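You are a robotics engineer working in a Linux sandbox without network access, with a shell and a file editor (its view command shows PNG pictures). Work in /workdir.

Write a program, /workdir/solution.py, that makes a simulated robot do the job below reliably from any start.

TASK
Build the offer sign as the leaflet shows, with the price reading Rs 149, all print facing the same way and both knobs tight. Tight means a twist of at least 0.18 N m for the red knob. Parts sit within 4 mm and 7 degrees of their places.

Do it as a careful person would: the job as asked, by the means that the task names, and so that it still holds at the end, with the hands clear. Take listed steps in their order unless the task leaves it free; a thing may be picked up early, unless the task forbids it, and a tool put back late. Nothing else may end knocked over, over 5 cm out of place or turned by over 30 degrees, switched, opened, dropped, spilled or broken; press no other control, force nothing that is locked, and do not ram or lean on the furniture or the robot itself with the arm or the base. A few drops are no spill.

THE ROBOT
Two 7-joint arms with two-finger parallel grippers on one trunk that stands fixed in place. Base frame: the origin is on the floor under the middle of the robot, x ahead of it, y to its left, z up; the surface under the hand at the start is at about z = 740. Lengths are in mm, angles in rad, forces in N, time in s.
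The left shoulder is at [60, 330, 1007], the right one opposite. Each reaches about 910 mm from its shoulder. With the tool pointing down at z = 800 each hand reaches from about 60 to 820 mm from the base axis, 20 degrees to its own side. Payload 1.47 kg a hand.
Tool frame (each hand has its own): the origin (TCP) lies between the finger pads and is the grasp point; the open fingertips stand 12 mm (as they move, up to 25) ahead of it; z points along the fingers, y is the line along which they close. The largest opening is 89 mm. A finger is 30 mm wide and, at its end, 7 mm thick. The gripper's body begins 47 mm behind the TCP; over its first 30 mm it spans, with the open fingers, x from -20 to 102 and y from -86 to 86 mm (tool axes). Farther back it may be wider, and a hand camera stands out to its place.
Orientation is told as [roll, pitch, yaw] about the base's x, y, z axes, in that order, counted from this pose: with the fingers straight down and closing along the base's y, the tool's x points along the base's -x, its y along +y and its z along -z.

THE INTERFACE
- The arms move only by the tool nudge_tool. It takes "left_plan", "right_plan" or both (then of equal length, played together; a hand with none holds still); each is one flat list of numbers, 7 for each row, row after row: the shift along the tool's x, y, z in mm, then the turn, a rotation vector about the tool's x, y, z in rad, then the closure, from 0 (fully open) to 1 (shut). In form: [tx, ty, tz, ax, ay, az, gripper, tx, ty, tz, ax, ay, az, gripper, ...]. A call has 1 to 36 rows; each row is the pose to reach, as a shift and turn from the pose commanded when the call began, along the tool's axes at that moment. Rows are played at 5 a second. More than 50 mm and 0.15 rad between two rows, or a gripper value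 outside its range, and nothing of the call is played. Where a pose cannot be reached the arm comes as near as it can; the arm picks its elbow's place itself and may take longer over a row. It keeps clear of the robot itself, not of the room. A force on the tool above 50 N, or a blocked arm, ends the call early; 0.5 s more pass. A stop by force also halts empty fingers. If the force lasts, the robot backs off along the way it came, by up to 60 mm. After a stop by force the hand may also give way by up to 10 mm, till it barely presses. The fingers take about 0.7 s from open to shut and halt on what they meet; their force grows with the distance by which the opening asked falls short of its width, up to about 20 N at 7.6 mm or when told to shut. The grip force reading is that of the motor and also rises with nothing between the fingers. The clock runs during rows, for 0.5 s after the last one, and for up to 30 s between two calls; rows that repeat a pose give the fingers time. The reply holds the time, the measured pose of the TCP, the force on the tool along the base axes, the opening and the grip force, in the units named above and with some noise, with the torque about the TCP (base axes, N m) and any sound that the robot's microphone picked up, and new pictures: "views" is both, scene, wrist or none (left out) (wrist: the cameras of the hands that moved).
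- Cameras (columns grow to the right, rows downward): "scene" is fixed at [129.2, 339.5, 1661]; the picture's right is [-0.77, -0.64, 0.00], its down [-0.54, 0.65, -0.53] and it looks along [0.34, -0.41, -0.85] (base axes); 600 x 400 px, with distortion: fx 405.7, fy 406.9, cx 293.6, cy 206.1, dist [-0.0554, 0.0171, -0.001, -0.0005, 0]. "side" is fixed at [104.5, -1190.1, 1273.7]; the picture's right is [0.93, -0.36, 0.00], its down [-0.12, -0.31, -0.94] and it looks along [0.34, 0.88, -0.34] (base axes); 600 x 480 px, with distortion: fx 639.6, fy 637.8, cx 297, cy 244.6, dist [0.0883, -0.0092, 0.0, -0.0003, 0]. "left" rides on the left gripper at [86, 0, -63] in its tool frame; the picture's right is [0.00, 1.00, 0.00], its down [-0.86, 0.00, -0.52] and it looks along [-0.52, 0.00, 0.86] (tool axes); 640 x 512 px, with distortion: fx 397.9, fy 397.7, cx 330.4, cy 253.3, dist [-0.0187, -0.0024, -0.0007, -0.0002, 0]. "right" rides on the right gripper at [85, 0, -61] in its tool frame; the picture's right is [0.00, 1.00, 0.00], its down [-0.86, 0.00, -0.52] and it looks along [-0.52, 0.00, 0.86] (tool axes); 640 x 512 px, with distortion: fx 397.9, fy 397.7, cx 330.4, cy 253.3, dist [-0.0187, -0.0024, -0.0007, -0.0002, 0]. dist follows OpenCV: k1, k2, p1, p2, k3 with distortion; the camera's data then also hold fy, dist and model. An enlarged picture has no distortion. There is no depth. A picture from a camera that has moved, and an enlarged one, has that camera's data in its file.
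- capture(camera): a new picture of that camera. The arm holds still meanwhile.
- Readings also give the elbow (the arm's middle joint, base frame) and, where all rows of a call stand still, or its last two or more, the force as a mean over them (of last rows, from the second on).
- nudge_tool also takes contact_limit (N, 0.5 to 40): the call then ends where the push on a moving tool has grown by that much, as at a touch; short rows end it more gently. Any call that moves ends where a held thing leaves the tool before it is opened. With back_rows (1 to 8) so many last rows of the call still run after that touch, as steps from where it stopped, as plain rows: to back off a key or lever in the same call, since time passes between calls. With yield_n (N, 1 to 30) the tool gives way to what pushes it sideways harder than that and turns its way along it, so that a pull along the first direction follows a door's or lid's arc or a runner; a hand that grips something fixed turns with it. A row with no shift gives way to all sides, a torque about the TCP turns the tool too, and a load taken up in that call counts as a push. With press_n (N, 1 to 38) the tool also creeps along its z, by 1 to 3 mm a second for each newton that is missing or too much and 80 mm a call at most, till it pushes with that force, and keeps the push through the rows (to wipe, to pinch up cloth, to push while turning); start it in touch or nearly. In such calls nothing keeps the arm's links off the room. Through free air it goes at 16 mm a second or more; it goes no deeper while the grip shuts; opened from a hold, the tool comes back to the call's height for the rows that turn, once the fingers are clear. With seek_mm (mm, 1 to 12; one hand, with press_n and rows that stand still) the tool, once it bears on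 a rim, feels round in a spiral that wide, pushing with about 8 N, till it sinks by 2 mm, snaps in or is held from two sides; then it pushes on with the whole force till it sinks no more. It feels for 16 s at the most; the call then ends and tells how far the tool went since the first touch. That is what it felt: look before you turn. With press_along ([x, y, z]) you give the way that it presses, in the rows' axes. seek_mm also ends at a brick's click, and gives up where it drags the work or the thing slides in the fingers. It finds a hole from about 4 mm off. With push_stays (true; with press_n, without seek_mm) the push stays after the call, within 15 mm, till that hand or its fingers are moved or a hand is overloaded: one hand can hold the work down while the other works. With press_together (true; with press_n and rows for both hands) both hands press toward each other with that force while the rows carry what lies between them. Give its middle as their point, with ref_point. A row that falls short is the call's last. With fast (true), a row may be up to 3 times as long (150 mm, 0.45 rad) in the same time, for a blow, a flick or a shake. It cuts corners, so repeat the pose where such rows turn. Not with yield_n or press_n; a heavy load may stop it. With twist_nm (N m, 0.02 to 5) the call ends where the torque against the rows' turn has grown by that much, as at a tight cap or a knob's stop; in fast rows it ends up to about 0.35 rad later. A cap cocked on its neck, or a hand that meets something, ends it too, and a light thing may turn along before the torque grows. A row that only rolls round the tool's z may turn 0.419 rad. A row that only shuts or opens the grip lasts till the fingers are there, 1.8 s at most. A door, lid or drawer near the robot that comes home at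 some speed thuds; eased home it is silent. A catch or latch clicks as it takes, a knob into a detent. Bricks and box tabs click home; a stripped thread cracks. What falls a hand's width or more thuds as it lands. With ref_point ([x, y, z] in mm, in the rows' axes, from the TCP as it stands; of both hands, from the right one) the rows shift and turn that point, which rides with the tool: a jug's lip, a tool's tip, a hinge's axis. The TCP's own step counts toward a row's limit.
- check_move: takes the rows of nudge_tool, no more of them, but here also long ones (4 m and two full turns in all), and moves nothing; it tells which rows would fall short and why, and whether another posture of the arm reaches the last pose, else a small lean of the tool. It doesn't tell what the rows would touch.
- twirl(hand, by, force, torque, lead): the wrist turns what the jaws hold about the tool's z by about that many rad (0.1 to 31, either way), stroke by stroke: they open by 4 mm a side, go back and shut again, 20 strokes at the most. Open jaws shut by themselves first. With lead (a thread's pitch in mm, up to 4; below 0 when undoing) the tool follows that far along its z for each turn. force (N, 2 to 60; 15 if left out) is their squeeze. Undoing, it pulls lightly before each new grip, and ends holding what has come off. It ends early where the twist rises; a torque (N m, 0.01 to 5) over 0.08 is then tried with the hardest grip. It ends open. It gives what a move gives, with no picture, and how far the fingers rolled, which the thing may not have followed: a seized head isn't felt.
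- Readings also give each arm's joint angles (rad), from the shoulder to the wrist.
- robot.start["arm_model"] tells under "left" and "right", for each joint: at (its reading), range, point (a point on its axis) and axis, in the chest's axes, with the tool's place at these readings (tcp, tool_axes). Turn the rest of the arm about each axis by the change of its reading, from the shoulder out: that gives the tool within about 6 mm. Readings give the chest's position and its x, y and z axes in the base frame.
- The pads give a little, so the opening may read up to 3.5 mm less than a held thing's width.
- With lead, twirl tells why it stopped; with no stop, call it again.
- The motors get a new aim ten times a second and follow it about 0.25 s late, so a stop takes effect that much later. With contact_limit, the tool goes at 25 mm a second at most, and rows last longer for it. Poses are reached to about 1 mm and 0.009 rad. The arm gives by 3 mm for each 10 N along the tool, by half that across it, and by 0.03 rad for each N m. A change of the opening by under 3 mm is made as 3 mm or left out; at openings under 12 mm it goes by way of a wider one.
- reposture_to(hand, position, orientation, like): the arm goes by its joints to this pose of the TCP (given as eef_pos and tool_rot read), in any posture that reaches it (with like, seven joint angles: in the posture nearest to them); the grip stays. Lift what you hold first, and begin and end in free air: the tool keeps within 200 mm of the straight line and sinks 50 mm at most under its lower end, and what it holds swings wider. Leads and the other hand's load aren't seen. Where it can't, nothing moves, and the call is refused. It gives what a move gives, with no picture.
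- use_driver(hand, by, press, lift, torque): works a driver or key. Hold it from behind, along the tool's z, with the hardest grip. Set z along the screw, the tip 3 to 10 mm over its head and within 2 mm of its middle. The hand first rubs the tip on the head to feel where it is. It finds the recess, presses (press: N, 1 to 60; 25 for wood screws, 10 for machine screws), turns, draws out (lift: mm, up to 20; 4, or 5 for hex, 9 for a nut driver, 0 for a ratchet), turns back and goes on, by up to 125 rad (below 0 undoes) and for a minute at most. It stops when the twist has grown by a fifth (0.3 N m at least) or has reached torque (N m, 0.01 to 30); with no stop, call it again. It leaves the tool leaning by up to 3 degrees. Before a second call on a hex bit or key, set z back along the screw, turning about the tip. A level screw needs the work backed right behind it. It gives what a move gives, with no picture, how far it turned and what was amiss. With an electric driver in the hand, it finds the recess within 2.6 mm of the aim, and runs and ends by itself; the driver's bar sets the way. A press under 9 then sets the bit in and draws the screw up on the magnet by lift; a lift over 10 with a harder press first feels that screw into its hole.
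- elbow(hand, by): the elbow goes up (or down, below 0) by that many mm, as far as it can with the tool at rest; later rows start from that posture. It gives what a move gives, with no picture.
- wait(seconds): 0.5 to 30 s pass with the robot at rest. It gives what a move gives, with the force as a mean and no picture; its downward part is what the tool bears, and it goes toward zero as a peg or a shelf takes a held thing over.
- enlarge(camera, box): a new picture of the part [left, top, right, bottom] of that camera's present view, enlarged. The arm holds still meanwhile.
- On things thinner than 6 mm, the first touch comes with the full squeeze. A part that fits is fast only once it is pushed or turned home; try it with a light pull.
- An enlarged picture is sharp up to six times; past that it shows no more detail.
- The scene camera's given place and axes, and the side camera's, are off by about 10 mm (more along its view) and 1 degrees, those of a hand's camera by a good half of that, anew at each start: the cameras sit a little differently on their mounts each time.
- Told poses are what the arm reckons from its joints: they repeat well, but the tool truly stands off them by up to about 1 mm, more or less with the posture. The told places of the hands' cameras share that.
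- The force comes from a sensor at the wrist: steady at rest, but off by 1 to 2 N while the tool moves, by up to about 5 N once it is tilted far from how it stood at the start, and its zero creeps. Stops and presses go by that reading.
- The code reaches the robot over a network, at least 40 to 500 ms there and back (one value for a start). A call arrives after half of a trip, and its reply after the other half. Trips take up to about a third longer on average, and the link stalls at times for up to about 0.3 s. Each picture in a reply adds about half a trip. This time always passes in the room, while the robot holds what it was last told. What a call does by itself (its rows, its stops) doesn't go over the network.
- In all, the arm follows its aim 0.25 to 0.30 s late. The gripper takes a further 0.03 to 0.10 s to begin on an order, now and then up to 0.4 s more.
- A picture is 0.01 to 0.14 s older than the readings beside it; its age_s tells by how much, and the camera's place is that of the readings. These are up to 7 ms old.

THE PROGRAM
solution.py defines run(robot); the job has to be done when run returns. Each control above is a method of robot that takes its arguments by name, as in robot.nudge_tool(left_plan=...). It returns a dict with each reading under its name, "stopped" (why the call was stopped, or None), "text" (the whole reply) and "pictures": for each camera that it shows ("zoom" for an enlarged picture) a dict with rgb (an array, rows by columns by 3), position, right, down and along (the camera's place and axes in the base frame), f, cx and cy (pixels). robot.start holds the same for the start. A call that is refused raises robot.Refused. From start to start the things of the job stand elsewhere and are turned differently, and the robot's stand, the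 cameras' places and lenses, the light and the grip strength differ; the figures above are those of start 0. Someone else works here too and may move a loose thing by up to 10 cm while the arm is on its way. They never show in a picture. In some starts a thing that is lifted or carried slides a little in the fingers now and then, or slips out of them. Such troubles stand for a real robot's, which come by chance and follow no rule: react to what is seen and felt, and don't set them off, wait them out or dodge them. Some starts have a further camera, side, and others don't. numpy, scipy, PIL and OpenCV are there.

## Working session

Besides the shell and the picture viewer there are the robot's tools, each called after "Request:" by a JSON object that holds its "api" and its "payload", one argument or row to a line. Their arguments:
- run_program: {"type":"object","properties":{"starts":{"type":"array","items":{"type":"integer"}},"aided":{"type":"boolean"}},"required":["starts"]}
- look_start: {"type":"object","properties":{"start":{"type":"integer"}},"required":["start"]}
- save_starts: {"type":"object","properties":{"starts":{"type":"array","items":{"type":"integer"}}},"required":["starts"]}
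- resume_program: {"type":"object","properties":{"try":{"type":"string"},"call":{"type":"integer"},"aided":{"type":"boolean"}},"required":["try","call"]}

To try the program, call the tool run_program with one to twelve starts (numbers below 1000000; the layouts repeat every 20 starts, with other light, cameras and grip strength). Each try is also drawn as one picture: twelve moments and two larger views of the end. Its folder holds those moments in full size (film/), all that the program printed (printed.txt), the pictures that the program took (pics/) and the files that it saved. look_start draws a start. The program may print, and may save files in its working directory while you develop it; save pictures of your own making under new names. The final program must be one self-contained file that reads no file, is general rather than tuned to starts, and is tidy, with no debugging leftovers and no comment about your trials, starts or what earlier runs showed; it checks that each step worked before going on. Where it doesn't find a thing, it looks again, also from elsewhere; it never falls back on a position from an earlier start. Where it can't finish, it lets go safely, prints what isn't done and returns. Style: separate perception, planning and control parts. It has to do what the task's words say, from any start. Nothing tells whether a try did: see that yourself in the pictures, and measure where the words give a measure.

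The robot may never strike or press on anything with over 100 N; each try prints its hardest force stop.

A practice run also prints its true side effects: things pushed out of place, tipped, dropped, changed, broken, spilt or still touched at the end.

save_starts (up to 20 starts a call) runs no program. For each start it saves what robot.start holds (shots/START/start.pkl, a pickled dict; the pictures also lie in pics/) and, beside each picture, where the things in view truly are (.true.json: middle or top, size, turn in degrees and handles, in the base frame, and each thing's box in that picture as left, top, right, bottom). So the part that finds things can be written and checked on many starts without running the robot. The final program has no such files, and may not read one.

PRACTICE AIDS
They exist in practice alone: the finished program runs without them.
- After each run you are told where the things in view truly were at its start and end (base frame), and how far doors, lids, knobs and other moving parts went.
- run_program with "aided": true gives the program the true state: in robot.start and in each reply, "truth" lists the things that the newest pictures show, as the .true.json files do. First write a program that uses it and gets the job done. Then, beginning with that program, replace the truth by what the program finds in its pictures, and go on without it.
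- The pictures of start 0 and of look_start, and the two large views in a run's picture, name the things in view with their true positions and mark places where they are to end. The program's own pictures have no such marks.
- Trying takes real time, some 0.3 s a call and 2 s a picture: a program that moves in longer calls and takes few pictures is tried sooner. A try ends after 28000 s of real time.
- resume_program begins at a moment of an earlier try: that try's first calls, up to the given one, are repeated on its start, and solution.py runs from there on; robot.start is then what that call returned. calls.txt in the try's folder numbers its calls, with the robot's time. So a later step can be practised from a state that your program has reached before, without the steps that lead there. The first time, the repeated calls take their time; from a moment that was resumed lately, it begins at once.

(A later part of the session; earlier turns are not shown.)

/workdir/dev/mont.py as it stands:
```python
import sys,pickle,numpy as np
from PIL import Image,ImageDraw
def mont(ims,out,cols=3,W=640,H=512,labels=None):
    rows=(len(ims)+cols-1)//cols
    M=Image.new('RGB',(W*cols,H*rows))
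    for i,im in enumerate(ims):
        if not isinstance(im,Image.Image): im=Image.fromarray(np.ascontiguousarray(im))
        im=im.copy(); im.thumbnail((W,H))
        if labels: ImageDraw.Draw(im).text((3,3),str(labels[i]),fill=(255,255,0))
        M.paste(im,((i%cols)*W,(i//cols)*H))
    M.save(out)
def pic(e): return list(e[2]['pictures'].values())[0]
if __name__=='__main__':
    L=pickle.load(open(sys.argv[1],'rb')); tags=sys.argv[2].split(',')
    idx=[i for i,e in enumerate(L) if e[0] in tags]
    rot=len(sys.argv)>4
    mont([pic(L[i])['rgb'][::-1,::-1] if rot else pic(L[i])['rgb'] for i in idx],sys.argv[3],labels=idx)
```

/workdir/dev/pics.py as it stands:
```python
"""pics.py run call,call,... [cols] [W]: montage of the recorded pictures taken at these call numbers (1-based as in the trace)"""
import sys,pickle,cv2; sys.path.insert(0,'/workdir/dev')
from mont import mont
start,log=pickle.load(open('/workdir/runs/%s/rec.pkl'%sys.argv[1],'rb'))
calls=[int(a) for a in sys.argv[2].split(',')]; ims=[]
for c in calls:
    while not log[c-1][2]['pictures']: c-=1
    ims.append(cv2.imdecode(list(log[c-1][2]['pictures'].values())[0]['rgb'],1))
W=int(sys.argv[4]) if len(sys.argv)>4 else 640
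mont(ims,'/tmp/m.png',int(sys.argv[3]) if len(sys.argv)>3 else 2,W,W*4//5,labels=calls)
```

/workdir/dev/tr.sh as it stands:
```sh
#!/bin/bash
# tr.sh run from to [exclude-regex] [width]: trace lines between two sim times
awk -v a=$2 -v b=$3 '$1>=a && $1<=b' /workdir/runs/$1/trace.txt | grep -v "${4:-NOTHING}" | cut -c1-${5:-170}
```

```bash
cd /workdir; cat src/b_parts.py; cat dev/trace.py; cat dev/replay.py
```

```text
from a_geom import *

# =============================================================================
# The parts. Each has its origin under its middle, z up and its print toward -y.
# =============================================================================

TABLE = 740.0
SPAN = 100.0
PLATE_TOP, SOCKET_TOP, COLLAR_TOP, SHOULDER, RAIL_TOP, STUD_TOP, RIDGE_TOP = 12, 34, 66.6, 147, 157, 168, 173
BLOCK_WIDTHS = {"Rs": 44, "1": 30, "4": 38, "9": 39, "5": 40, "7": 37}
POCKETS = {"Rs": -59.7, "1": -18.6, "4": 19.4, "9": 61.9}
LABEL_Y = -36.1
STARS = np.arange(-60, 61, 30)
# The strokes of each block's print, as lines through points (x, z) of its face.
STROKES = {
    "Rs": [[(-16, 23), (-16, 52), (-6, 52), (-1, 48), (-1, 42), (-6, 38), (-16, 38)], [(-9, 38), (-1, 23)],
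           [(14, 39), (10, 41), (6, 38), (7, 34), (14, 30), (15, 26), (10, 23), (6, 25)]],
    "1": [[(0, 18), (0, 59)]],
    "4": [[(-12, 59), (-12, 38), (12, 38)], [(12, 59), (12, 18)]],
    "9": [[(12, 38), (-12, 38), (-12, 59), (12, 59), (12, 18), (-12, 18)]],
    "5": [[(12, 59), (-12, 59), (-12, 38), (12, 38), (12, 18), (-12, 18)]],
    "7": [[(-12, 59), (12, 59), (12, 18)]],
}


def foot_shape():
    shape = Shape("dark")
    shape.block(250, 100, 0, PLATE_TOP, radius=3)
    for x in (-SPAN, SPAN):
        shape.block(22.8, 22.8, PLATE_TOP, SOCKET_TOP, radius=0.4, x=x)
        shape.rectangle(x, 0, SOCKET_TOP, 16.5, 16.5)
    shape.rectangle(0, LABEL_Y, PLATE_TOP + 0.6, 131, 19.1)
    shape.marks = "dark", lattice((-118, -20, PLATE_TOP), (118, 44, PLATE_TOP), 12)
    return shape


def post_shape():
    shape = Shape(None, symmetry=4)
    shape.block(11.9, 11.9, 0, 135, radius=0.5)
    shape.block(20.8, 20.8, 49.4, 54.6, radius=0.4)
    shape.solid((-2.2, -2.2, 135), (2.2, 2.2, 155))
    shape.rod(3, 136, 154)
    shape.circle(0, 156, 2)
    shape.marks = "white", np.vstack([lattice((-8, -8, 53), (8, 8, 53), 16), lattice((-3, -3, 135), (3, 3, 135), 6)])
    return shape


def price_rail_shape():
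    shape = Shape("red")
    shape.block(226, 25.9, 0, 16, radius=0.5)
    for x in (-SPAN, SPAN):
        shape.rectangle(x, 0, 16, 15, 15)
        shape.rectangle(x, 0, 0, 15, 15, up=-1)
    for x in POCKETS.values():
        shape.rectangle(x, 0, 16, 21.5, 11.5)
    return shape


def top_rail_shape():
    shape = Shape("black", symmetry=2)
    shape.block(226, 26, 0, 9.8, radius=0.5)
    shape.block(161, 10, 9.8, 26, radius=0.3)
    shape.rectangle(0, 0, 26, 156, 4.5)
    for x in (-SPAN, SPAN):
        shape.circle(x, 9.8, 3.5)
    return shape


def block_shape(width):
    shape = Shape("white")
    shape.block(width, 19.9, 10, 66, radius=0.8)
    shape.block(20, 10, 0, 10, radius=0.5)
    return shape


def knob_shape():
    shape = Shape("red", symmetry=10)
    shape.prism(10, 14.06, 5, 16)
    shape.circle(0, 16, 3.3)
    shape.rod(7.8, 0, 5)
    for half in ((13.2, 4.3), (11.0, 8.2), (4.3, 13.2)):
        shape.solid((-half[0], -half[1], 5), (*half, 16))
    shape.solid((-5.5, -5.5, 0), (5.5, 5.5, 5))
    return shape


def poster_shape():
    """Its lower edge is left out, as a slot hides that."""
    shape = Shape(None)
    shape.block(150, 1.2, 0, 70)
    shape.edge((-75, -0.6, 52), (75, -0.6, 52), -EY)
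    shape.edges = shape.edges[shape.edges[:, 2] > 18]
    shape.marks = "yellow", lattice((-66, 0, 29), (66, 0, 47), 20)
    return shape


def tray_shape(length, width):
    shape = Shape(None)
    x, y = length / 2, width / 2
    for low, high in (((-x, -y), (x, 4 - y)), ((-x, y - 4), (x, y)), ((-x, -y), (4 - x, y)), ((x - 4, -y), (x, y))):
        shape.solid((*low, 8), (*high, 14))
    return shape


def jaws_shape():
    """The outline of the open fingers as the hand's camera sees it, in the tool frame."""
    shape = Shape(None)
    shape.solid((-1, -1, -1), (1, 1, 1))
    for side in (1, -1):
        shape.edge((15, 52.6 * side, 3), (15, 52.6 * side, 10), EX, side * EY)
        shape.edge((15, 48.6 * side, 11), (15, 51.6 * side, 11), EX, EZ)
        shape.edge((13, 44.6 * side, 10.55), (-12, 44.6 * side, 10.55), -side * EY, EZ)
        shape.edge((-14, 44.6 * side, 8.5), (-14, 44.6 * side, -3.5), -side * EY, -EX)
    shape.marks = "black", lattice((0, -48, 0), (0, 48, 0), 96)
    return shape


SHAPES = {"jaws": jaws_shape(), "foot": foot_shape(), "post": post_shape(), "price rail": price_rail_shape(),
          "top rail": top_rail_shape(), "knob": knob_shape(), "poster": poster_shape(),
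          "block": block_shape(38), **{text: block_shape(width) for text, width in BLOCK_WIDTHS.items()}}


@dataclass(eq=False)
class Body:
    """A thing in the room, the views that it was found in, and whether its front is known."""
    kind: str
    pose: np.ndarray
    shape: Shape = None
    views: list = field(default_factory=list)
    support: float = 0.0
    read: bool = False

    def __post_init__(self):
        self.shape = self.shape or SHAPES[self.kind]

    @property
    def middle(self):
        return apply(self.pose, self.shape.middle)

    @property
    def centred(self):
        return pose(self.middle, self.pose[:3, :3])

    @property
    def bottom(self):
        return apply(self.pose, self.shape.corners)[:, 2].min()

    @property
    def top(self):
        return apply(self.pose, self.shape.corners)[:, 2].max()


def fingertip(opening):
    """How far the fingertips stand ahead of the TCP."""
    return np.sqrt(55 ** 2 - (opening / 2 - 9) ** 2) - 29.7


def finger_boxes(opening):
    """Both fingers with their links and the palm, in the tool frame."""
    half, tip = opening / 2, fingertip(opening)
    finger = np.array([[(-16, half, tip - 42), (16, half + 7, tip)],
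                       [(-9, half + 7, tip - 42), (9, half + 14, tip - 6)],
                       [(-14, half + 1, tip - 62), (14, half + 22, tip - 42)],
                       [(-14, 0.6 * half, tip - 95), (14, 0.74 * half + 53.5, tip - 52)]])
    mirrored = np.sort(finger * (1, -1, 1), axis=1)
    return np.concatenate([finger, mirrored, [[(-22, -54, -80), (22, 54, -47)]]])


def hand_boxes(opening):
    """The whole hand with its wrist and camera, in the tool frame."""
    rest = [[(-38, -54, -150), (38, 54, -80)], [(-45, -45, -290), (45, 45, -150)],
            [(70, -15, -94), (108, 15, -56)], [(30, -7, -130), (80, 7, -80)], [(-60, -20, -116), (-30, 20, -74)]]
    return np.concatenate([finger_boxes(opening), rest])
import pickle as _pk, time as _tm, traceback as _tb, os as _os
np.set_printoptions(suppress=True,linewidth=200)
_LOG=[]; _TR=[]; _ST={'clock':0,'pics':0,'depth':0}
def _t(*a):
    _TR.append('%5.0f #%d p%d '%(_ST['clock'],len(_LOG),_ST['pics'])+' '*_ST['depth']+' '.join(str(x) for x in a))
def _f(x):
    if isinstance(x,Body): return '%s@%s y%d l%d'%(x.kind,np.round(x.middle,1).tolist(),heading(x.pose[:3,0]),lean(x.pose))
    if isinstance(x,Grasp): return 'G(%s a%s w%.0f)'%(np.round(x.tool[:3,3]).astype(int).tolist(),np.round(x.tool[:3,2],1).tolist(),x.width)
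    if isinstance(x,Arm): return x.hand
    if isinstance(x,View): return 'view'
    if isinstance(x,np.ndarray): return str(np.round(x[:3,3] if x.shape==(4,4) else x,2).tolist())
    if isinstance(x,(list,tuple)): return '['+','.join(_f(y) for y in x[:12])+']'
    if isinstance(x,float): return '%.1f'%x
    return str(x)
def _wrap(cls,name,after=None,before=True):
    fn=getattr(cls,name)
    def w(self,*a,**k):
        if before: _t(name,*map(_f,a))
        _ST['depth']+=1
        try: r=fn(self,*a,**k)
        except (Setback,Unfinished) as e:
            if not getattr(e,'told',0): _t('!!',type(e).__name__,e); e.told=1; print('%.0fs'%_ST['clock'],name,'!!',e)
            raise
        finally: _ST['depth']-=1
        if after: _t('=',name,after(self,r,*a))
        return r
    setattr(cls,name,w)
for _n in ('survey','draw_foot_near','find_sign','search','read','lose','pick','set_down','take_anyhow','insert','confirm','tighten','recover','install','park','trace_slip'):
    if hasattr(Job,_n): _wrap(Job,_n)
_wrap(Scene,'take_stock',lambda s,r,*a:' | '.join(_f(b)+' s%.2f'%b.support for b in s.loose),False)
_wrap(Scene,'study',lambda s,r,*a:_f(a[0])+' '+str(r),False)
_wrap(Arm,'wrench',lambda s,r:_f(r)+' at '+_f(s.tool)+' w%.1f'%s.opening,False)
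_wrap(Arm,'set_fingers',lambda s,r,o:'%.0f -> %.1f %sN'%(o,s.reading('gripper_width'),s.reading('gripper_force')),False)
_wrap(Arm,'unwind')
_wrap(Job,'inspect')
_fit=fit; _LAST=[None]
def fit(*a,**k):
    _LAST[0]=_fit(*a,**k); return _LAST[0]
_wrap(Scene,'is_lacking',lambda s,r,p,v:'%s %s %s'%(p.kind,r,(lambda x:(round(float(x.sum())),len(x)))(np.concatenate([w.tones_at('red',apply(p.pose,lattice((-12,-6,11.5),(12,6,11.5),3)),s.bodies(),p) for w in v])) if family(p.kind)=='block' else ''),False) if hasattr(Scene,'is_lacking') else 0
_gone=Scene.is_gone
def _is_gone(s,p,v,*a):
    _LAST[0]=None; r=_gone(s,p,v,*a)
    if r or (p in s.fitted and _LAST[0]): _t('gone?',_f(p),r,'s%.2f c%.2f'%(_LAST[0].support,_LAST[0].colour),np.round(_LAST[0].counts))
    return r
Scene.is_gone=_is_gone
_persist=Job.persist
def _persist2(s,action,*a):
    def act(*b):
        try: return action(*b)
        except (ValueError,cv2.error): _t(_tb.format_exc()); print(_tb.format_exc()[-500:]); raise
    return _persist(s,act,*a)
Job.persist=_persist2
_follow=follow; _FITS=[]
def follow(body,views,others,frame,*a,**k):
    r=_follow(body,views,others,frame,*a,**k); d=difference(inverse(frame)@r.pose@inverse(body.pose)@frame,np.eye(4))
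    _t('follow',body.kind,'s%.2f c%.2f'%(r.support,r.colour),np.round(r.shares,2),np.round(r.counts).astype(int),'d',np.round(d[:3],1),np.round(np.degrees(d[3:]),1))
    if _os.environ.get('REPLAY'): _FITS.append((len(_LOG),Body(body.kind,body.pose,body.shape),r,views,body,[Body(o.kind,o.pose,o.shape) for o in others if o is not body]))
    return r
_calibrate=calibrate
def calibrate(camera,sightings,views):
    r=_calibrate(camera,sightings,views); j=jaw_sighting(views); _t('calibrate',len(sightings),_f(r),'jaws %.2f'%j[1].shares[0],np.round(difference(inverse(j[0].tool)@j[1].pose,np.eye(4))[:3],1),np.round(difference(camera.error,np.eye(4))*[1,1,1,1e3,1e3,1e3],1)); return r
_plan_drag=plan_drag
def plan_drag(*a):
    r=_plan_drag(*a); _t('plan_drag',r and (r[0],_f(r[1]),_f(r[2][0]),round(heading(r[2][0][:3,0])),_f(r[2][-1]),round(heading(r[2][-1][:3,0])),len(r[2]))); return r
def _keep(x):
    if not _os.environ.get('REPLAY'):
        with open('rec.part','ab') as f: _pk.dump(x,f)
def _kept():
    if not _LOG: return []
    with open('rec.part','rb') as f: r=[_pk.load(f) for _ in _LOG]
    _os.remove('rec.part'); return r
class _Rec:
    def __init__(s,r): s._r=r; s.start=r.start; s.Refused=r.Refused
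    def __getattr__(s,n):
        def c(**k):
            r=getattr(s._r,n)(**k); q={a:b for a,b in r.items() if a!='pictures'}
            q['pictures']={a:{**p,'rgb':cv2.imencode('.png',p['rgb'],[16,1])[1] if not _os.environ.get('REPLAY') else None} for a,p in (r.get('pictures') or {}).items()}
            _ST['pics']+=len(q['pictures']); _LOG.append(n); _keep((n,k,q)); _ST['clock']=r.get('clock',_ST['clock'])
            std=('clock','left_','right_','chest','text','pictures','truth','left joints','right joints')
            ex=[l for l in r['text'].split('\n') if l.strip() and not l.startswith(std)]
            if n!='capture' and (ex or r.get('stopped')): _t('>>',n,{a:b for a,b in k.items() if 'plan' not in a},' / '.join(ex)[:260])
            return r
        return c
class _Unp(_pk.Unpickler):
    def find_class(s,m,n): return globals()[n] if m.startswith('sol_') else super().find_class(m,n)
    def persistent_load(s,k): return s.robot if k=='robot' else SHAPES[k]
_init=Job.__init__
def _job_init(self,robot):
    globals()['job']=self
    if not robot.start['clock']: return _init(self,robot)
    u=_Unp(open('/workdir/dev/snaps/'+min(_os.listdir('/workdir/dev/snaps'),key=lambda f:abs(float(f[:-4])-robot.start['clock'])),'rb')); u.robot=robot
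    where,state=u.load(); self.__dict__.update(state); _ST['clock']=robot.start['clock']
    self.survey=lambda:None; self.pulled=getattr(self,'pulled',[])
    if where!='draw_foot_near': self.draw_foot_near=lambda:None
    if _os.path.exists('/workdir/dev/patch.py'): exec(open('/workdir/dev/patch.py').read(),globals(),{'self':self,'where':where})
    install,tighten_last,done=self.install,self.tighten_last,len(self.scene.fitted); n=[0]
    def skip(f,late):
        def g(*a):
            if not late and n[0]<done: n[0]+=1; return True
            if late and n[0]<=done and len(self.scene.fitted)==done and not (where=='tighten_last' and n[0]==done): return True
            stop=_os.path.exists('/workdir/dev/stop.txt') and int(open('/workdir/dev/stop.txt').read())
            if not late and stop and len(self.scene.fitted)>=done+stop: raise KeyboardInterrupt
            return f(*a)
        return g
    self.install,self.tighten_last=skip(install,False),skip(tighten_last,True)
Job.__init__=_job_init
_run=run
def run(robot):
    t0=_tm.process_time()
    try: _run(_Rec(robot))
    except KeyboardInterrupt: print('stopped as asked')
    except Exception:
        _t(_tb.format_exc()); print(_tb.format_exc()[-700:])
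    finally:
        print('sim %.0fs cpu %.0fs calls %d'%(_ST['clock'],_tm.process_time()-t0,len(_LOG)))
        if not _os.environ.get('REPLAY'):
            open('trace.txt','w').write('\n'.join(_TR)+'\n'); open('sol.py','w').write(open('/workdir/solution.py').read()); _pk.dump((dict(robot.start),_kept()),open('rec.pkl','wb'))
"""replay(run, upto, old): runs the current src (or the run's own sol.py) against recorded replies; returns the module."""
import os,sys,pickle,glob,re,cv2,numpy as np
os.environ['REPLAY']='1'
class End(BaseException): pass
def load_ns(text=None):
    text=text or '\n\n'.join(re.sub(r'^from [a-z]_\w+ import \*\n+','',open(f).read()) for f in sorted(glob.glob('/workdir/src/[a-z]_*.py')))+'\n\nexec(open("/workdir/dev/trace.py").read())\n'
    name='sol_%d'%os.getpid(); open('/tmp/%s.py'%name,'w').write(text); sys.dont_write_bytecode=True
    sys.path.insert(0,'/tmp'); sys.modules.pop(name,None); import importlib; importlib.invalidate_caches(); S=__import__(name); os.remove('/tmp/%s.py'%name); return S
def replay(d,upto=10**9,S=None,old=False,hook=None):
    if not os.path.isdir(d): d=sorted(glob.glob('/workdir/runs/*'+d))[-1]
    start,log=pickle.load(open(d+'/rec.pkl','rb')); S=S or load_ns(old and open(d+'/sol.py').read())
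    if hook: hook(S)
    class R:
        class Refused(Exception): pass
        i=0
        def __getattr__(s,n):
            def c(**k):
                if s.i>=min(upto,len(log)): raise End
                m,_,q=log[s.i]; s.i+=1
                if m!=n: print('diverged at',s.i,m,n); raise End
                return {**q,'pictures':{a:{**p,'rgb':cv2.imdecode(p['rgb'],1)} for a,p in q['pictures'].items()}}
            return c
    r=R(); r.start=start; S.job=S.Job(S._Rec(r))
    try: S.job.build()
    except End: pass
    except S.Unfinished as e: print('unfinished',e)
    return S
def load_snap(clock,S=None):
    S=S or load_ns(); u=S._Unp(open('/workdir/dev/snaps/%s.pkl'%clock,'rb')); u.robot=None
    where,state=u.load(); job=S.Job.__new__(S.Job); job.__dict__.update(state); return S,job
```

```bash
cd /workdir; dev/tr.sh 041_start110 330 520 "wrench" 190 | head -90
```

```text
  333 #183 p35   = set_fingers 44 -> 43.9 0.0N
  333 #183 p35  confirm Rs@[459.5, -85.9, 845.7] y32 l0
  336 #186 p36   park right
  345 #190 p37   follow foot s0.91 c1.00 [0.98 0.91] [118 169] d [0.2 0.2 0. ] [0. 0. 0.]
  345 #190 p37   follow Rs s0.83 c1.00 [1.   0.85] [46 38] d [-0.2 -0.   0.1] [0.3 0.1 2.8]
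  345 #190 p37 install 1 price rail [-18.6,0,6]
  345 #190 p37  park right
  350 #191 p37  pick 1@[519.6, -238.1, 781.1] y-91 l0 G([0, 0, 66] a[0.0, 0.0, -1.0] w20)
  357 #195 p38   follow 1 s0.85 c1.00 [0.89 0.87 0.97] [66 61 44] d [-0.1  0.  -0.3] [-0.1  0.7  0.5]
  364 #199 p38   = set_fingers 0 -> 20.2 27.9N
  369 #204 p39   follow 1 s0.57 c1.00 [0.81] [24] d [-0.4  0.1 -0.4] [0.  2.5 0. ]
  369 #204 p39  insert price rail@[509.7, -53.1, 814.6] y32 l0 [-18.6, 0.0, 6.0]
  369 #204 p39   park right
  381 #209 p40   follow 1 s0.55 c1.00 [0.62] [82] d [ 4.8 -0.  -3.8] [0.1 2.  0.1]
  381 #209 p40   follow foot s0.90 c1.00 [0.99] [96] d [-0.3 -0.2  0. ] [ 0.  0. -0.]
  381 #209 p40   follow price rail s0.91 c1.00 [0.96] [160] d [-0.1 -0.   0. ] [-0. -0.  0.]
  385 #211 p40   >> nudge_tool {'contact_limit': 5} stopped in row 1 (right hand): the force on the tool changed by as much as was asked; the commanded pose now lies on the row's line, as fa
  385 #211 p40   !! Setback the 1 met something on its way down
  385 #211 p40 recover
  388 #213 p40 install 1 price rail [-18.6,0,6]
  388 #213 p40  insert price rail@[509.4, -53.5, 814.7] y32 l0 [-18.6, 0.0, 6.0]
  388 #213 p40   park right
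  395 #217 p41   follow 1 s0.44 c1.00 [0.5] [82] d [1.6 0.1 2.4] [0.2 0.5 0.1]
  395 #217 p41   follow foot s0.89 c1.00 [0.99] [88] d [ 0.3 -0.1 -0. ] [0.  0.  0.1]
  395 #217 p41   follow price rail s0.89 c1.00 [0.95] [150] d [-0.2  0.   0. ] [-0. -0. -0.]
  398 #219 p41   >> nudge_tool {'contact_limit': 5} stopped in row 1 (right hand): the force on the tool changed by as much as was asked; the commanded pose now lies on the row's line, as fa
  398 #219 p41   !! Setback the 1 met something on its way down
  398 #219 p41 recover
  401 #221 p41 install 1 price rail [-18.6,0,6]
  401 #221 p41  insert price rail@[509.5, -53.5, 814.7] y33 l0 [-18.6, 0.0, 6.0]
  401 #221 p41   park right
  409 #225 p42   follow 1 s0.54 c1.00 [0.61] [82] d [-1.   0.1  0.5] [-0.1 -0.6 -0.1]
  409 #225 p42   follow foot s0.88 c1.00 [0.99] [85] d [ 0.3  0.3 -0. ] [ 0.   0.  -0.1]
  409 #225 p42   follow price rail s0.90 c1.00 [0.96] [142] d [-0.1 -0.1  0. ] [-0.  -0.   0.1]
  413 #227 p42   >> nudge_tool {'contact_limit': 5} stopped in row 1 (right hand): the force on the tool changed by as much as was asked; the commanded pose now lies on the row's line, as fa
  413 #227 p42   !! Setback the 1 met something on its way down
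  413 #227 p42 recover
  416 #229 p42 install 1 price rail [-18.6,0,6]
  416 #229 p42  insert price rail@[509.6, -53.3, 814.7] y33 l0 [-18.6, 0.0, 6.0]
  418 #232 p43   follow 1 s0.54 c1.00 [0.6] [82] d [-0.4 -0.1  0.3] [ 0.  -0.3 -0.2]
  418 #232 p43   follow foot s0.88 c1.00 [0.98] [88] d [-0.4 -0.4 -0. ] [0.  0.  0.1]
  418 #232 p43   follow price rail s0.93 c1.00 [0.99] [146] d [-0.2  0.1  0. ] [-0.  0.  0.]
  422 #234 p43   >> nudge_tool {'contact_limit': 5} stopped in row 1 (right hand): the force on the tool changed by as much as was asked; the commanded pose now lies on the row's line, as fa
  422 #234 p43   !! Setback the 1 met something on its way down
  422 #234 p43 recover
  425 #236 p43 install 1 price rail [-18.6,0,6]
  425 #236 p43  insert price rail@[509.3, -53.9, 814.7] y33 l0 [-18.6, 0.0, 6.0]
  427 #239 p44   follow 1 s0.53 c1.00 [0.6] [82] d [-0.2 -0.   0. ] [ 0.  -0.1 -0.1]
  427 #239 p44   follow foot s0.89 c1.00 [0.99] [88] d [ 0.2  0.2 -0. ] [ 0.  0. -0.]
  427 #239 p44   follow price rail s0.91 c1.00 [0.97] [148] d [ 0.1 -0.  -0. ] [-0. -0. -0.]
  430 #241 p44   >> nudge_tool {'contact_limit': 5} stopped in row 1 (right hand): the force on the tool changed by as much as was asked; the commanded pose now lies on the row's line, as fa
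  430 #241 p44   !! Setback the 1 met something on its way down
  430 #241 p44 recover
  433 #243 p44 install 1 price rail [-18.6,0,6]
  433 #243 p44  insert price rail@[509.5, -53.6, 814.7] y33 l0 [-18.6, 0.0, 6.0]
  436 #246 p45   follow 1 s0.54 c1.00 [0.6] [82] d [-0.  0. -0.] [ 0. -0. -0.]
  436 #246 p45   follow foot s0.89 c1.00 [0.99] [88] d [-0.3  0.   0. ] [ 0.  0. -0.]
  436 #246 p45   follow price rail s0.91 c1.00 [0.97] [148] d [-0.1  0.  -0. ] [-0. -0. -0.]
  439 #248 p45   >> nudge_tool {'contact_limit': 5} stopped in row 1 (right hand): the force on the tool changed by as much as was asked; the commanded pose now lies on the row's line, as fa
  439 #248 p45   !! Setback the 1 met something on its way down
  439 #248 p45 recover
  442 #250 p45 install 1 price rail [-18.6,0,6]
  442 #250 p45  insert price rail@[509.2, -53.7, 814.7] y33 l0 [-18.6, 0.0, 6.0]
  444 #253 p46   follow 1 s0.52 c1.00 [0.59] [82] d [ 0.   0.1 -0.1] [-0. -0. -0.]
  444 #253 p46   follow foot s0.89 c1.00 [0.99] [88] d [ 0.1  0.3 -0. ] [ 0.   0.  -0.1]
  444 #253 p46   follow price rail s0.92 c1.00 [0.98] [149] d [ 0.1 -0.  -0. ] [-0. -0.  0.]
  448 #255 p46   >> nudge_tool {'contact_limit': 5} stopped in row 1 (right hand): the force on the tool changed by as much as was asked; the commanded pose now lies on the row's line, as fa
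  448 #255 p46   !! Setback the 1 met something on its way down
  448 #255 p46 recover
  450 #257 p46 install 1 price rail [-18.6,0,6]
  450 #257 p46  insert price rail@[509.1, -53.4, 814.7] y33 l0 [-18.6, 0.0, 6.0]
  453 #260 p47   follow 1 s0.54 c1.00 [0.61] [82] d [-0.   0.1 -0.2] [-0. -0. -0.]
  453 #260 p47   follow foot s0.89 c1.00 [0.99] [88] d [ 0.1 -0.1  0. ] [0. 0. 0.]
  453 #260 p47   follow price rail s0.92 c1.00 [0.99] [148] d [-0.2 -0.   0. ] [-0. -0.  0.]
  456 #262 p47   >> nudge_tool {'contact_limit': 5} stopped in row 1 (right hand): the force on the tool changed by as much as was asked; the commanded pose now lies on the row's line, as fa
  456 #262 p47   !! Setback the 1 met something on its way down
  456 #262 p47 recover
  459 #264 p47 install 1 price rail [-18.6,0,6]
  459 #264 p47  insert price rail@[509.1, -53.5, 814.7] y33 l0 [-18.6, 0.0, 6.0]
  461 #267 p48   follow 1 s0.50 c1.00 [0.62] [40] d [ 0.4 -0.   3.2] [-0.2 -2.2  0. ]
  461 #267 p48   follow foot s0.89 c1.00 [0.99] [88] d [-0.2 -0.1  0. ] [ 0.  0. -0.]
  461 #267 p48   follow price rail s0.93 c1.00 [0.99] [148] d [-0.  0.  0.] [-0. -0. -0.]
  465 #269 p48   >> nudge_tool {'contact_limit': 5} stopped in row 1 (right hand): the force on the tool changed by as much as was asked; the commanded pose now lies on the row's line, as fa
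  465 #269 p48   !! Setback the 1 met something on its way down
  465 #269 p48 recover
  468 #271 p48 install 1 price rail [-18.6,0,6]
  468 #271 p48  insert price rail@[509.0, -53.8, 814.7] y33 l0 [-18.6, 0.0, 6.0]
  470 #274 p49   follow 1 s0.51 c1.00 [0.63] [40] d [-0.  -0.   0.1] [-0.2 -0.1 -0.1]
  470 #274 p49   follow foot s0.89 c1.00 [0.99] [92] d [ 0.   0.1 -0. ] [0. 0. 0.]
  470 #274 p49   follow price rail s0.91 c1.00 [0.97] [150] d [ 0.1  0.1 -0. ] [-0.  -0.  -0.1]
```

```bash
cd /workdir; python dev/pics.py 041_start110 200,204,209,217 2 640; ls runs/041_start110 | head -20
```

```text
calls.txt
film
film.png
pics
printed.txt
rec.pkl
sol.py
solution.py
trace.txt
```

View /tmp/m.png

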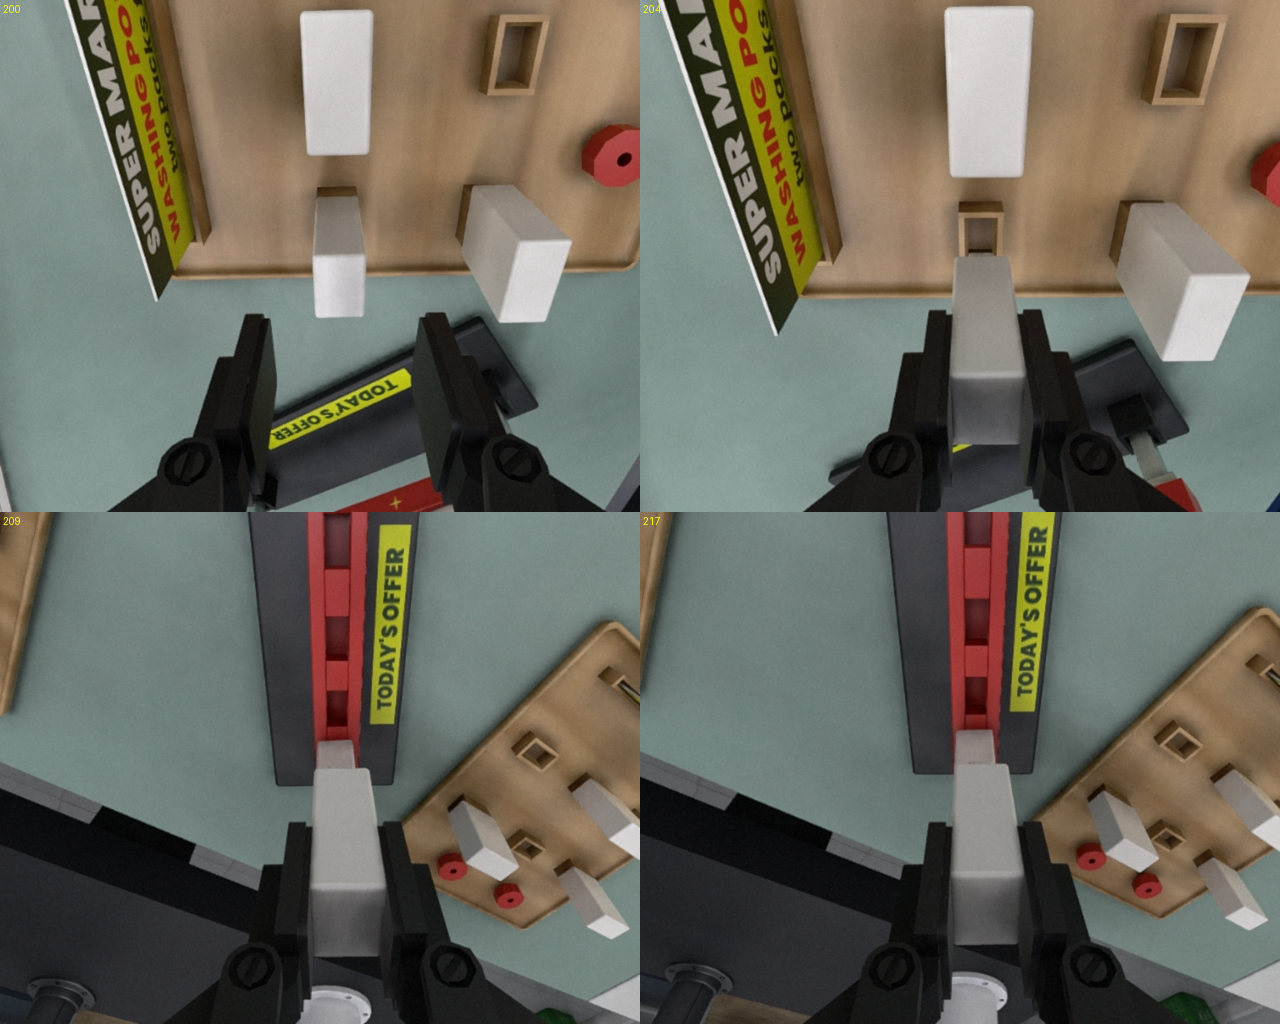

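```bash
cd /workdir; cat dev/showfit.py; cat dev/joints.py; dev/tr.sh 041_start110 305 334 "XXX" 190
```

```text
"""showfit.py run upto idx...: overlays of follow() fits from a replay; idx are call numbers (kind filter optional)"""
import sys; sys.path.insert(0,'/workdir/dev')
from replay import *
from mont import mont
def draw(S,view,bodies,others=(),gamma=0.8):
    im=(255*(view.image/255.)**gamma).astype(np.uint8)
    for b in bodies:
        e=S.Edges(view,b,b.pose,others,2)
        for p,r in zip(e.pixels,e.rim): im[int(round(p[1])),int(round(p[0]))]=(0,255,255) if r else (255,0,255)
    return im
def show(S,calls,out='/tmp/m.png',cols=2,kind=None,allviews=False):
    ims=[];lab=[]
    for c,prior,r,views,body,others in S._FITS:
        if c in calls and (kind is None or prior.kind==kind):
            for v in (views if allviews else views[-1:]):
                keep=body.pose; body.pose=r.pose
                ims.append(draw(S,v,[body],others)); body.pose=keep; lab.append('%d %s s%.2f c%.2f'%(c,prior.kind,r.support,r.colour))
    mont(ims,out,cols,labels=lab)
if __name__=='__main__':
    calls=[int(a) for a in sys.argv[2].split(',')]
    S=replay(sys.argv[1],max(calls),old=True); show(S,calls,kind=sys.argv[3] if len(sys.argv)>3 else None,allviews=len(sys.argv)>4)
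"""joints.py run hand [from to] [step]: joint angles over the calls"""
import sys,pickle,numpy as np
start,log=pickle.load(open('/workdir/runs/%s/rec.pkl'%sys.argv[1],'rb')); h=sys.argv[2]
a,b=(int(sys.argv[3]),int(sys.argv[4])) if len(sys.argv)>3 else (1,len(log)); last=None
for c in range(a,b+1):
    n,k,q=log[c-1]
    j=q.get(h+'_joint angles')
    if j is not None and (last is None or np.abs(np.array(j)-last).max()>float(sys.argv[5] if len(sys.argv)>5 else 0.3)):
        last=np.array(j); print(c,n[:5],np.round(q[h+'_eef_pos']).astype(int).tolist(),np.round(q[h+'_tool_rot'],1).tolist(),np.round(j,2).tolist(),np.round(q[h+'_elbow']).astype(int).tolist())
  306 #167 p33   follow Rs s0.77 c1.00 [0.99] [34] d [ 0.7  0.1 -0.3] [ 0.1 -0.6  0. ]
  306 #167 p33  insert price rail@[509.5, -53.6, 814.6] y32 l0 [-59.7, 0.0, 6.0]
  306 #167 p33   park right
  318 #172 p34   follow Rs s0.77 c1.00 [1.] [34] d [0.2 0.1 4.8] [0.  0.1 0. ]
  318 #172 p34   follow foot s0.88 c1.00 [0.99] [78] d [-0.1 -0.2  0. ] [0. 0. 0.]
  318 #172 p34   follow price rail s0.93 c1.00 [1.] [153] d [0.1 0.1 0. ] [-0.  0. -0.]
  324 #176 p35   follow Rs s0.72 c1.00 [0.93] [34] d [ 0.1  0.  -0.1] [ 0.1  0.1 -0. ]
  324 #176 p35   follow foot s0.85 c1.00 [0.93] [115] d [ 0.1  0.2 -0.1] [ 0.  0. -0.]
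  324 #176 p35   follow price rail s0.86 c1.00 [0.94] [108] d [ 0.1 -0.   0. ] [-0.  0.  0.]
  327 #178 p35   = wrench [0.9, -0.2, -0.2, 0.04, 0.13, -0.01] at [458.1, -85.7, 899.7] w20.2
  330 #180 p35   = wrench [0.8, -0.3, -0.3, 0.04, 0.11, -0.01] at [458.7, -85.7, 890.2] w20.2
  333 #183 p35   = set_fingers 44 -> 43.9 0.0N
  333 #183 p35  confirm Rs@[459.5, -85.9, 845.7] y32 l0
```

```bash
cd /workdir; timeout 560 python dev/showfit.py 041_start110 172,204,209,217 2>&1 | tail -3; python - <<'E'
import cv2
im=cv2.imread('/tmp/m.png'); print(im.shape)
E
```

```text
385s insert !! the 1 met something on its way down
(2560, 1280, 3)
```

```bash
cd /workdir; python - <<'E'
import cv2,numpy as np
im=cv2.imread('/tmp/m.png')
tiles=[im[r*512:(r+1)*512,c*640:(c+1)*640] for r in range(5) for c in range(2)]
out=np.hstack([cv2.resize(tiles[k][190:490,260:420],None,fx=2.2,fy=2.2,interpolation=cv2.INTER_CUBIC) for k in (0,3,4,7)])
cv2.imwrite('/tmp/m2.png',out)
E
```

```text
(no output)
```

View /tmp/m2.png

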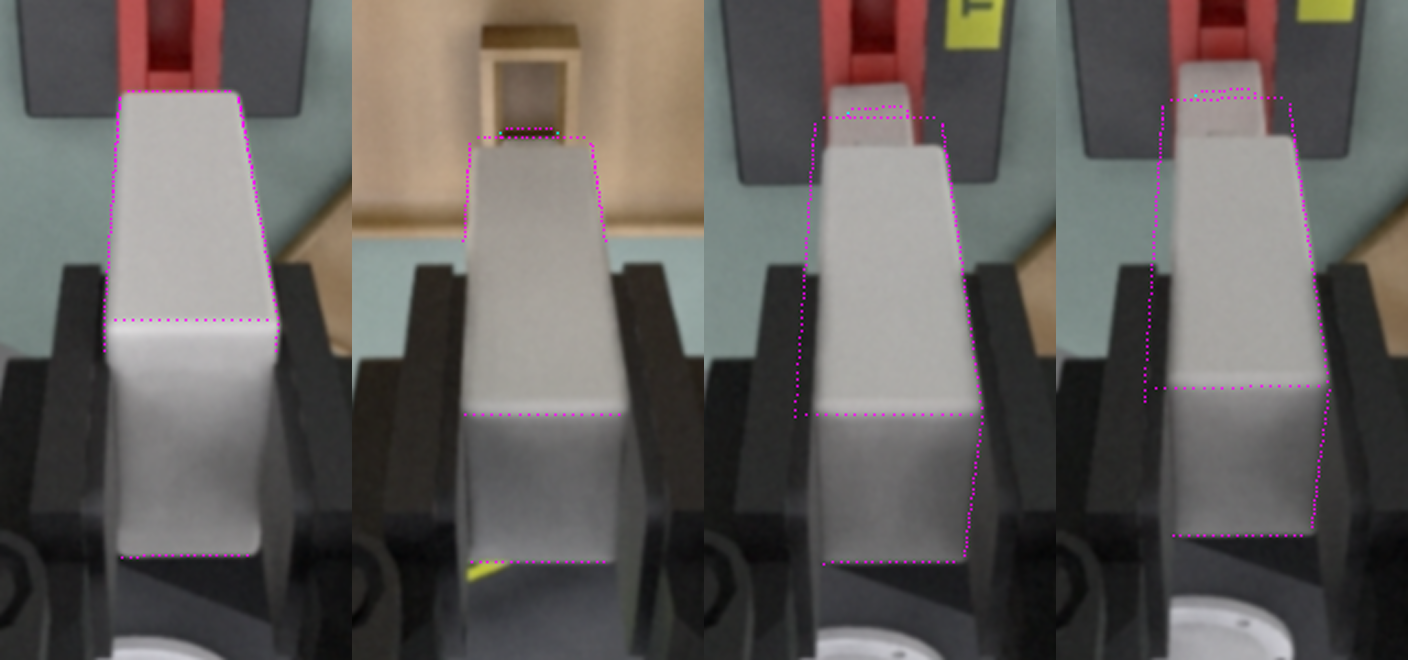

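```bash
cd /workdir; cat runs/041_start104/printed.txt | head -30; dev/tr.sh 041_start104 505 720 "wrench" 200 | head -90
```

```text
537s pick !! the fingers didn't close on the top rail
554s pick !! the fingers met something at the top rail
585s pick !! the fingers didn't close on the top rail
621s pick !! the fingers didn't close on the top rail
639s pick !! the fingers met something at the top rail
664s pick !! the top rail doesn't come free
Stopped, as nothing came of it. Not done: fit the poster, check the sign.
sim 2920s cpu 158s calls 2029
  508 #293 p57   pick top rail@[553.9, 469.7, 752.5] y174 l1 G([0, 0, 40] a[-0.0, 0.0, -1.0] w26)
  513 #296 p58    follow top rail s0.89 c1.00 [0.93 0.86 0.82 0.94] [253 223 147 354] d [0.1 0.1 0. ] [ 0.7 -0.   0. ]
  520 #300 p58    = set_fingers 0 -> 9.6 27.4N
  522 #301 p58    = set_fingers 44 -> 43.9 0.1N
  523 #302 p58    lose top rail@[553.8, 469.7, 752.5] y174 l0
  523 #302 p58     search [553.85, 469.65, 752.5]
  537 #309 p60      = take_stock 5@[591.1, -213.7, 781.5] y-86 l0 s0.80 | 7@[521.4, -293.4, 781.2] y-86 l0 s0.76 | knob@[456.9, -181.9, 754.5] y3 l0 s0.86 | knob@[462.1, -261.7, 754.3] y2 l0 s0.86 | t
  537 #309 p60    !! Setback the fingers didn't close on the top rail
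  537 #309 p60 recover
  541 #311 p60  = set_fingers 89 -> 88.8 0.1N
  543 #312 p60 install top rail foot [0,0,147]
  543 #312 p60  take_anyhow top rail@[553.7, 469.6, 752.8] y174 l0
  543 #312 p60   pick top rail@[553.7, 469.6, 752.8] y174 l0 G([-35, 0, 28] a[-0.0, -0.0, -1.0] w26)
  550 #316 p61    follow top rail s0.89 c1.00 [0.8  0.91 0.95] [222 248 374] d [-0.3 -0.3 -0. ] [ 0.3 -0.1  0.1]
  554 #318 p61    >> nudge_tool {'contact_limit': 6} stopped in row 3 (left hand): the force on the tool changed by as much as was asked; the commanded pose now lies on the row's line, as far along as
  554 #318 p61    !! Setback the fingers met something at the top rail
  554 #318 p61 recover
  557 #320 p61  = set_fingers 50 -> 50.4 0.0N
  558 #321 p61 install top rail foot [0,0,147]
  558 #321 p61  take_anyhow top rail@[554.0, 469.8, 752.8] y174 l0
  558 #321 p61   pick top rail@[554.0, 469.8, 752.8] y174 l0 G([35, 0, 40] a[-0.0, 0.0, -1.0] w26)
  561 #324 p62    follow top rail s0.90 c1.00 [0.79 0.91 0.95 0.96] [222 248 374 290] d [-0.1 -0.1 -0. ] [-0.  0.  0.]
  568 #328 p62    = set_fingers 0 -> 9.6 27.3N
  570 #329 p62    = set_fingers 44 -> 43.9 0.0N
  571 #330 p62    lose top rail@[554.1, 469.9, 752.8] y174 l0
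  571 #330 p62     search [554.1, 469.93, 752.76]
  585 #337 p64      = take_stock 5@[591.1, -213.7, 781.5] y-86 l0 s0.80 | 7@[521.4, -293.4, 781.2] y-86 l0 s0.76 | knob@[456.9, -181.9, 754.5] y3 l0 s0.86 | knob@[462.1, -261.7, 754.3] y2 l0 s0.86 | t
  585 #337 p64    !! Setback the fingers didn't close on the top rail
  585 #337 p64 recover
  590 #339 p64  = set_fingers 89 -> 88.8 0.0N
  591 #340 p64 install top rail foot [0,0,147]
  591 #340 p64  take_anyhow top rail@[553.7, 469.2, 752.5] y175 l0
  591 #340 p64   pick top rail@[553.7, 469.2, 752.5] y175 l0 G([-35, 0, 40] a[-0.0, 0.0, -1.0] w26)
  598 #344 p65    follow top rail s0.89 c1.00 [0.78 0.88 0.97] [222 248 401] d [-0.3 -0.3  0.2] [ 0.1 -0.1  0.1]
  605 #348 p65    = set_fingers 0 -> 10.0 27.9N
  606 #349 p65    = set_fingers 44 -> 43.9 0.1N
  608 #350 p65    lose top rail@[554.0, 469.5, 752.8] y175 l0
  608 #350 p65     search [554.02, 469.45, 752.75]
  621 #357 p67      = take_stock 5@[591.1, -213.7, 781.5] y-86 l0 s0.80 | 7@[521.4, -293.4, 781.2] y-86 l0 s0.76 | knob@[456.9, -181.9, 754.5] y3 l0 s0.86 | knob@[462.1, -261.7, 754.3] y2 l0 s0.86 | t
  621 #357 p67    !! Setback the fingers didn't close on the top rail
  621 #357 p67 recover
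  626 #359 p67  = set_fingers 89 -> 88.8 0.1N
  627 #360 p67 install top rail foot [0,0,147]
  627 #360 p67  take_anyhow top rail@[553.9, 468.3, 752.3] y175 l0
  627 #360 p67   pick top rail@[553.9, 468.3, 752.3] y175 l0 G([0, 0, 28] a[0.0, -0.0, -1.0] w26)
  634 #364 p68    follow top rail s0.86 c1.00 [0.76 0.91 0.93] [222 248 317] d [ 0.1 -0.4  0.3] [ 0.2 -0.1  0.1]
  639 #366 p68    >> nudge_tool {'contact_limit': 6} stopped in row 3 (left hand): the force on the tool changed by as much as was asked; the commanded pose now lies on the row's line, as far along as
  639 #366 p68    !! Setback the fingers met something at the top rail
  639 #366 p68 recover
  641 #368 p68  = set_fingers 50 -> 50.4 0.0N
  643 #369 p68 install top rail foot [0,0,147]
  643 #369 p68  take_anyhow top rail@[553.8, 468.7, 752.6] y175 l0
  643 #369 p68   pick top rail@[553.8, 468.7, 752.6] y175 l0 G([-43, 0, 32] a[0.4, -0.0, -0.9] w26)
  646 #372 p69    follow top rail s0.88 c1.00 [0.76 0.9  0.93 0.92] [222 248 316 330] d [-0.1 -0.  -0. ] [ 0.2 -0.1  0. ]
  658 #376 p69    = set_fingers 0 -> 30.4 27.2N
  662 #379 p69    >> nudge_tool {'contact_limit': 8} stopped in row 6 (left hand): the force on the tool changed by as much as was asked; the commanded pose now lies on the row's line, as far along as
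  664 #380 p69    = set_fingers 44 -> 44.4 0.0N
  664 #380 p69    !! Setback the top rail doesn't come free
  664 #380 p69 recover
  666 #382 p69  = set_fingers 50 -> 50.4 0.0N
  668 #383 p69 install top rail foot [0,0,147]
  668 #383 p69  pick top rail@[552.9, 469.1, 754.0] y174 l0 G([11, 0, 42] a[-0.5, 0.0, -0.9] w10)
  671 #386 p70   follow top rail s0.74 c1.00 [0.91 0.92 0.91 0.3 ] [248 316 332 355] d [-0.7  0.  -0.9] [0.2 0.4 0.4]
  671 #386 p70   follow top rail s0.90 c1.00 [0.92] [353] d [ 0.6  2.8 -0.1] [ 0.5 -0.2  0.4]
  679 #390 p70   = set_fingers 0 -> 10.0 28.0N
  684 #395 p71   follow top rail s0.80 c1.00 [0.84] [246] d [-0.2 -0.1 -0.4] [-0.2 -0.2 -0.2]
  684 #395 p71  insert foot@[539.8, 3.1, 757.0] y174 l0 [0.0, 0.0, 147.0]
  690 #398 p72   follow top rail s0.81 c1.00 [0.84] [250] d [-0.1 -0.   0.3] [-0.1 -0.9 -0.1]
  690 #398 p72   follow foot s0.86 c1.00 [1.] [61] d [-1.2  1.2  0.1] [ 0.  0. -0.]
  699 #404 p72   = set_fingers 30 -> 30.0 0.0N
  699 #404 p72  confirm top rail@[540.9, 1.9, 900.0] y174 l0
  702 #407 p73   park left
  706 #408 p73    unwind
  715 #412 p74   follow foot s0.90 c1.00 [0.99 0.91] [ 78 116] d [ 0.8 -0.4  0.2] [ 0.   0.  -0.1]
  715 #412 p74   follow top rail s0.84 c1.00 [0.7  0.98] [346 438] d [-0.7  0.5  0.3] [-0.3  0.   0.1]
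  715 #412 p74 install knob top rail [-100.0,0,16.2]
  715 #412 p74  park left
  720 #413 p74   unwind
```

```bash
cd /workdir; dev/tr.sh 041_start119 250 310 "XXX" 260 | head -50
```

```text
  255 #105 p23   follow foot s0.84 c1.00 [0.8  0.92] [251 234] d [ 5.8 -2.4  0.1] [0.1 0.  1.4]
  255 #105 p23 install post foot [-100.0,0,12]
  255 #105 p23  pick post@[472.8, 272.7, 823.9] y85 l0 G([0, 0, 125] a[0.0, 0.0, -1.0] w12)
  261 #108 p24   follow post s0.76 c1.00 [0.8  0.82 0.71 0.76] [104 125 104 152] d [ 0.1  0.1 -0.3] [ 0.2 -0.1  1.3]
  268 #111 p24   = wrench [-0.4, 0.1, -0.3, -0.01, -0.05, 0.0] at [471.9, 272.8, 871.4] w39.9
  269 #112 p24   = set_fingers 0 -> 12.2 22.8N
  272 #114 p24   = wrench [-0.3, 0.2, -1.0, -0.03, -0.04, -0.01] at [472.0, 273.1, 888.7] w12.2
  275 #117 p25   follow post s0.40 c1.00 [0.45] [97] d [0.1 0.1 0.2] [ 0.1 -1.9  0. ]
  275 #117 p25  insert foot@[524.2, 12.5, 757.0] y3 l0 [-100.0, 0.0, 12.0]
  280 #118 p25   >> nudge_tool {} stops so far: 1, the hardest at 50 N / stopped in row 17 (left hand): the force on the tool passed its limit at 50 N (the readings are from after the stop); the commanded pose is now the measured one
  280 #118 p25   !! Setback the left arm stopped: stopped in row 17 (left hand): the force on the tool passed its limit at 50 N (the readings are from after the stop); the commanded pose is now the measured one
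  280 #118 p25 recover
  282 #119 p25  >> wait {'seconds': 1} stops so far: 1, the hardest at 50 N
  283 #120 p25  >> nudge_tool {} stops so far: 1, the hardest at 50 N
  283 #120 p25 install post foot [-100.0,0,12]
  283 #120 p25  insert foot@[524.2, 12.5, 757.0] y3 l0 [-100.0, 0.0, 12.0]
  285 #121 p25   >> nudge_tool {} stops so far: 1, the hardest at 50 N
  286 #122 p25   >> wait {'seconds': 0.5} stops so far: 1, the hardest at 50 N
  286 #123 p26   follow post s0.43 c1.00 [0.47] [107] d [ 2.8 -0.1 11.2] [-0.2  4.7 -0. ]
  286 #123 p26   follow foot s0.85 c1.00 [0.9] [190] d [0.4 0.5 0.1] [ 0. -0. -0.]
  288 #124 p26   >> nudge_tool {} stops so far: 2, the hardest at 50 N / stopped in row 2 (left hand): the force on the tool passed its limit at 50 N (the readings are from after the stop); the commanded pose is now the measured one
  288 #124 p26   !! Setback the left arm stopped: stopped in row 2 (left hand): the force on the tool passed its limit at 50 N (the readings are from after the stop); the commanded pose is now the measured one
  288 #124 p26 recover
  290 #125 p26  >> wait {'seconds': 1} stops so far: 2, the hardest at 50 N
  291 #126 p26  >> nudge_tool {} stops so far: 2, the hardest at 50 N
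  291 #126 p26 install post foot [-100.0,0,12]
  291 #126 p26  insert foot@[524.6, 13.0, 757.0] y3 l0 [-100.0, 0.0, 12.0]
  292 #127 p26   >> nudge_tool {} stops so far: 2, the hardest at 50 N
  294 #128 p26   >> wait {'seconds': 0.5} stops so far: 2, the hardest at 50 N
  294 #129 p27   follow post s0.58 c1.00 [0.63] [111] d [-0.8 -0.2  8.1] [ 0.2 -1.  -0. ]
  294 #129 p27   follow foot s0.87 c1.00 [0.92] [176] d [0.  0.1 0.1] [ 0. -0.  0.]
  296 #130 p27   >> nudge_tool {} stops so far: 2, the hardest at 50 N
  297 #131 p27    >> wait {'seconds': 0.5} stops so far: 2, the hardest at 50 N
  297 #131 p27   = wrench [-0.7, 0.1, 18.0, 0.12, 0.09, -0.05] at [426.9, 8.6, 933.7] w5.7
  299 #132 p27   >> nudge_tool {} stops so far: 2, the hardest at 50 N
  300 #133 p27    >> wait {'seconds': 0.5} stops so far: 2, the hardest at 50 N
  300 #133 p27   = wrench [-3.0, -0.8, 37.7, 0.18, 0.28, -0.01] at [427.6, 5.0, 933.3] w5.7
  301 #134 p27   >> nudge_tool {} stops so far: 2, the hardest at 50 N
  303 #135 p27   >> wait {'seconds': 0.5} stops so far: 2, the hardest at 50 N
  303 #136 p28   follow post s0.66 c1.00 [0.72] [115] d [ 0.6 -0.2  5.4] [ 0.1 -2.  -0.1]
  303 #136 p28   follow foot s0.86 c1.00 [0.9] [175] d [-0.1 -0.  -0.1] [-0.  -0.  -0.1]
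  305 #137 p28   >> nudge_tool {} stops so far: 2, the hardest at 50 N
  306 #138 p28    >> wait {'seconds': 0.5} stops so far: 2, the hardest at 50 N
  306 #138 p28   = wrench [0.5, 0.0, 16.0, 0.06, -0.02, -0.05] at [425.8, 12.9, 933.8] w5.7
  308 #139 p28   >> nudge_tool {} stops so far: 2, the hardest at 50 N
  309 #140 p28    >> wait {'seconds': 0.5} stops so far: 2, the hardest at 50 N
  309 #140 p28   = wrench [-2.1, -0.1, 31.6, 0.15, 0.19, 0.0] at [426.6, 10.6, 933.6] w5.7
  310 #141 p28   >> nudge_tool {} stops so far: 2, the hardest at 50 N
```

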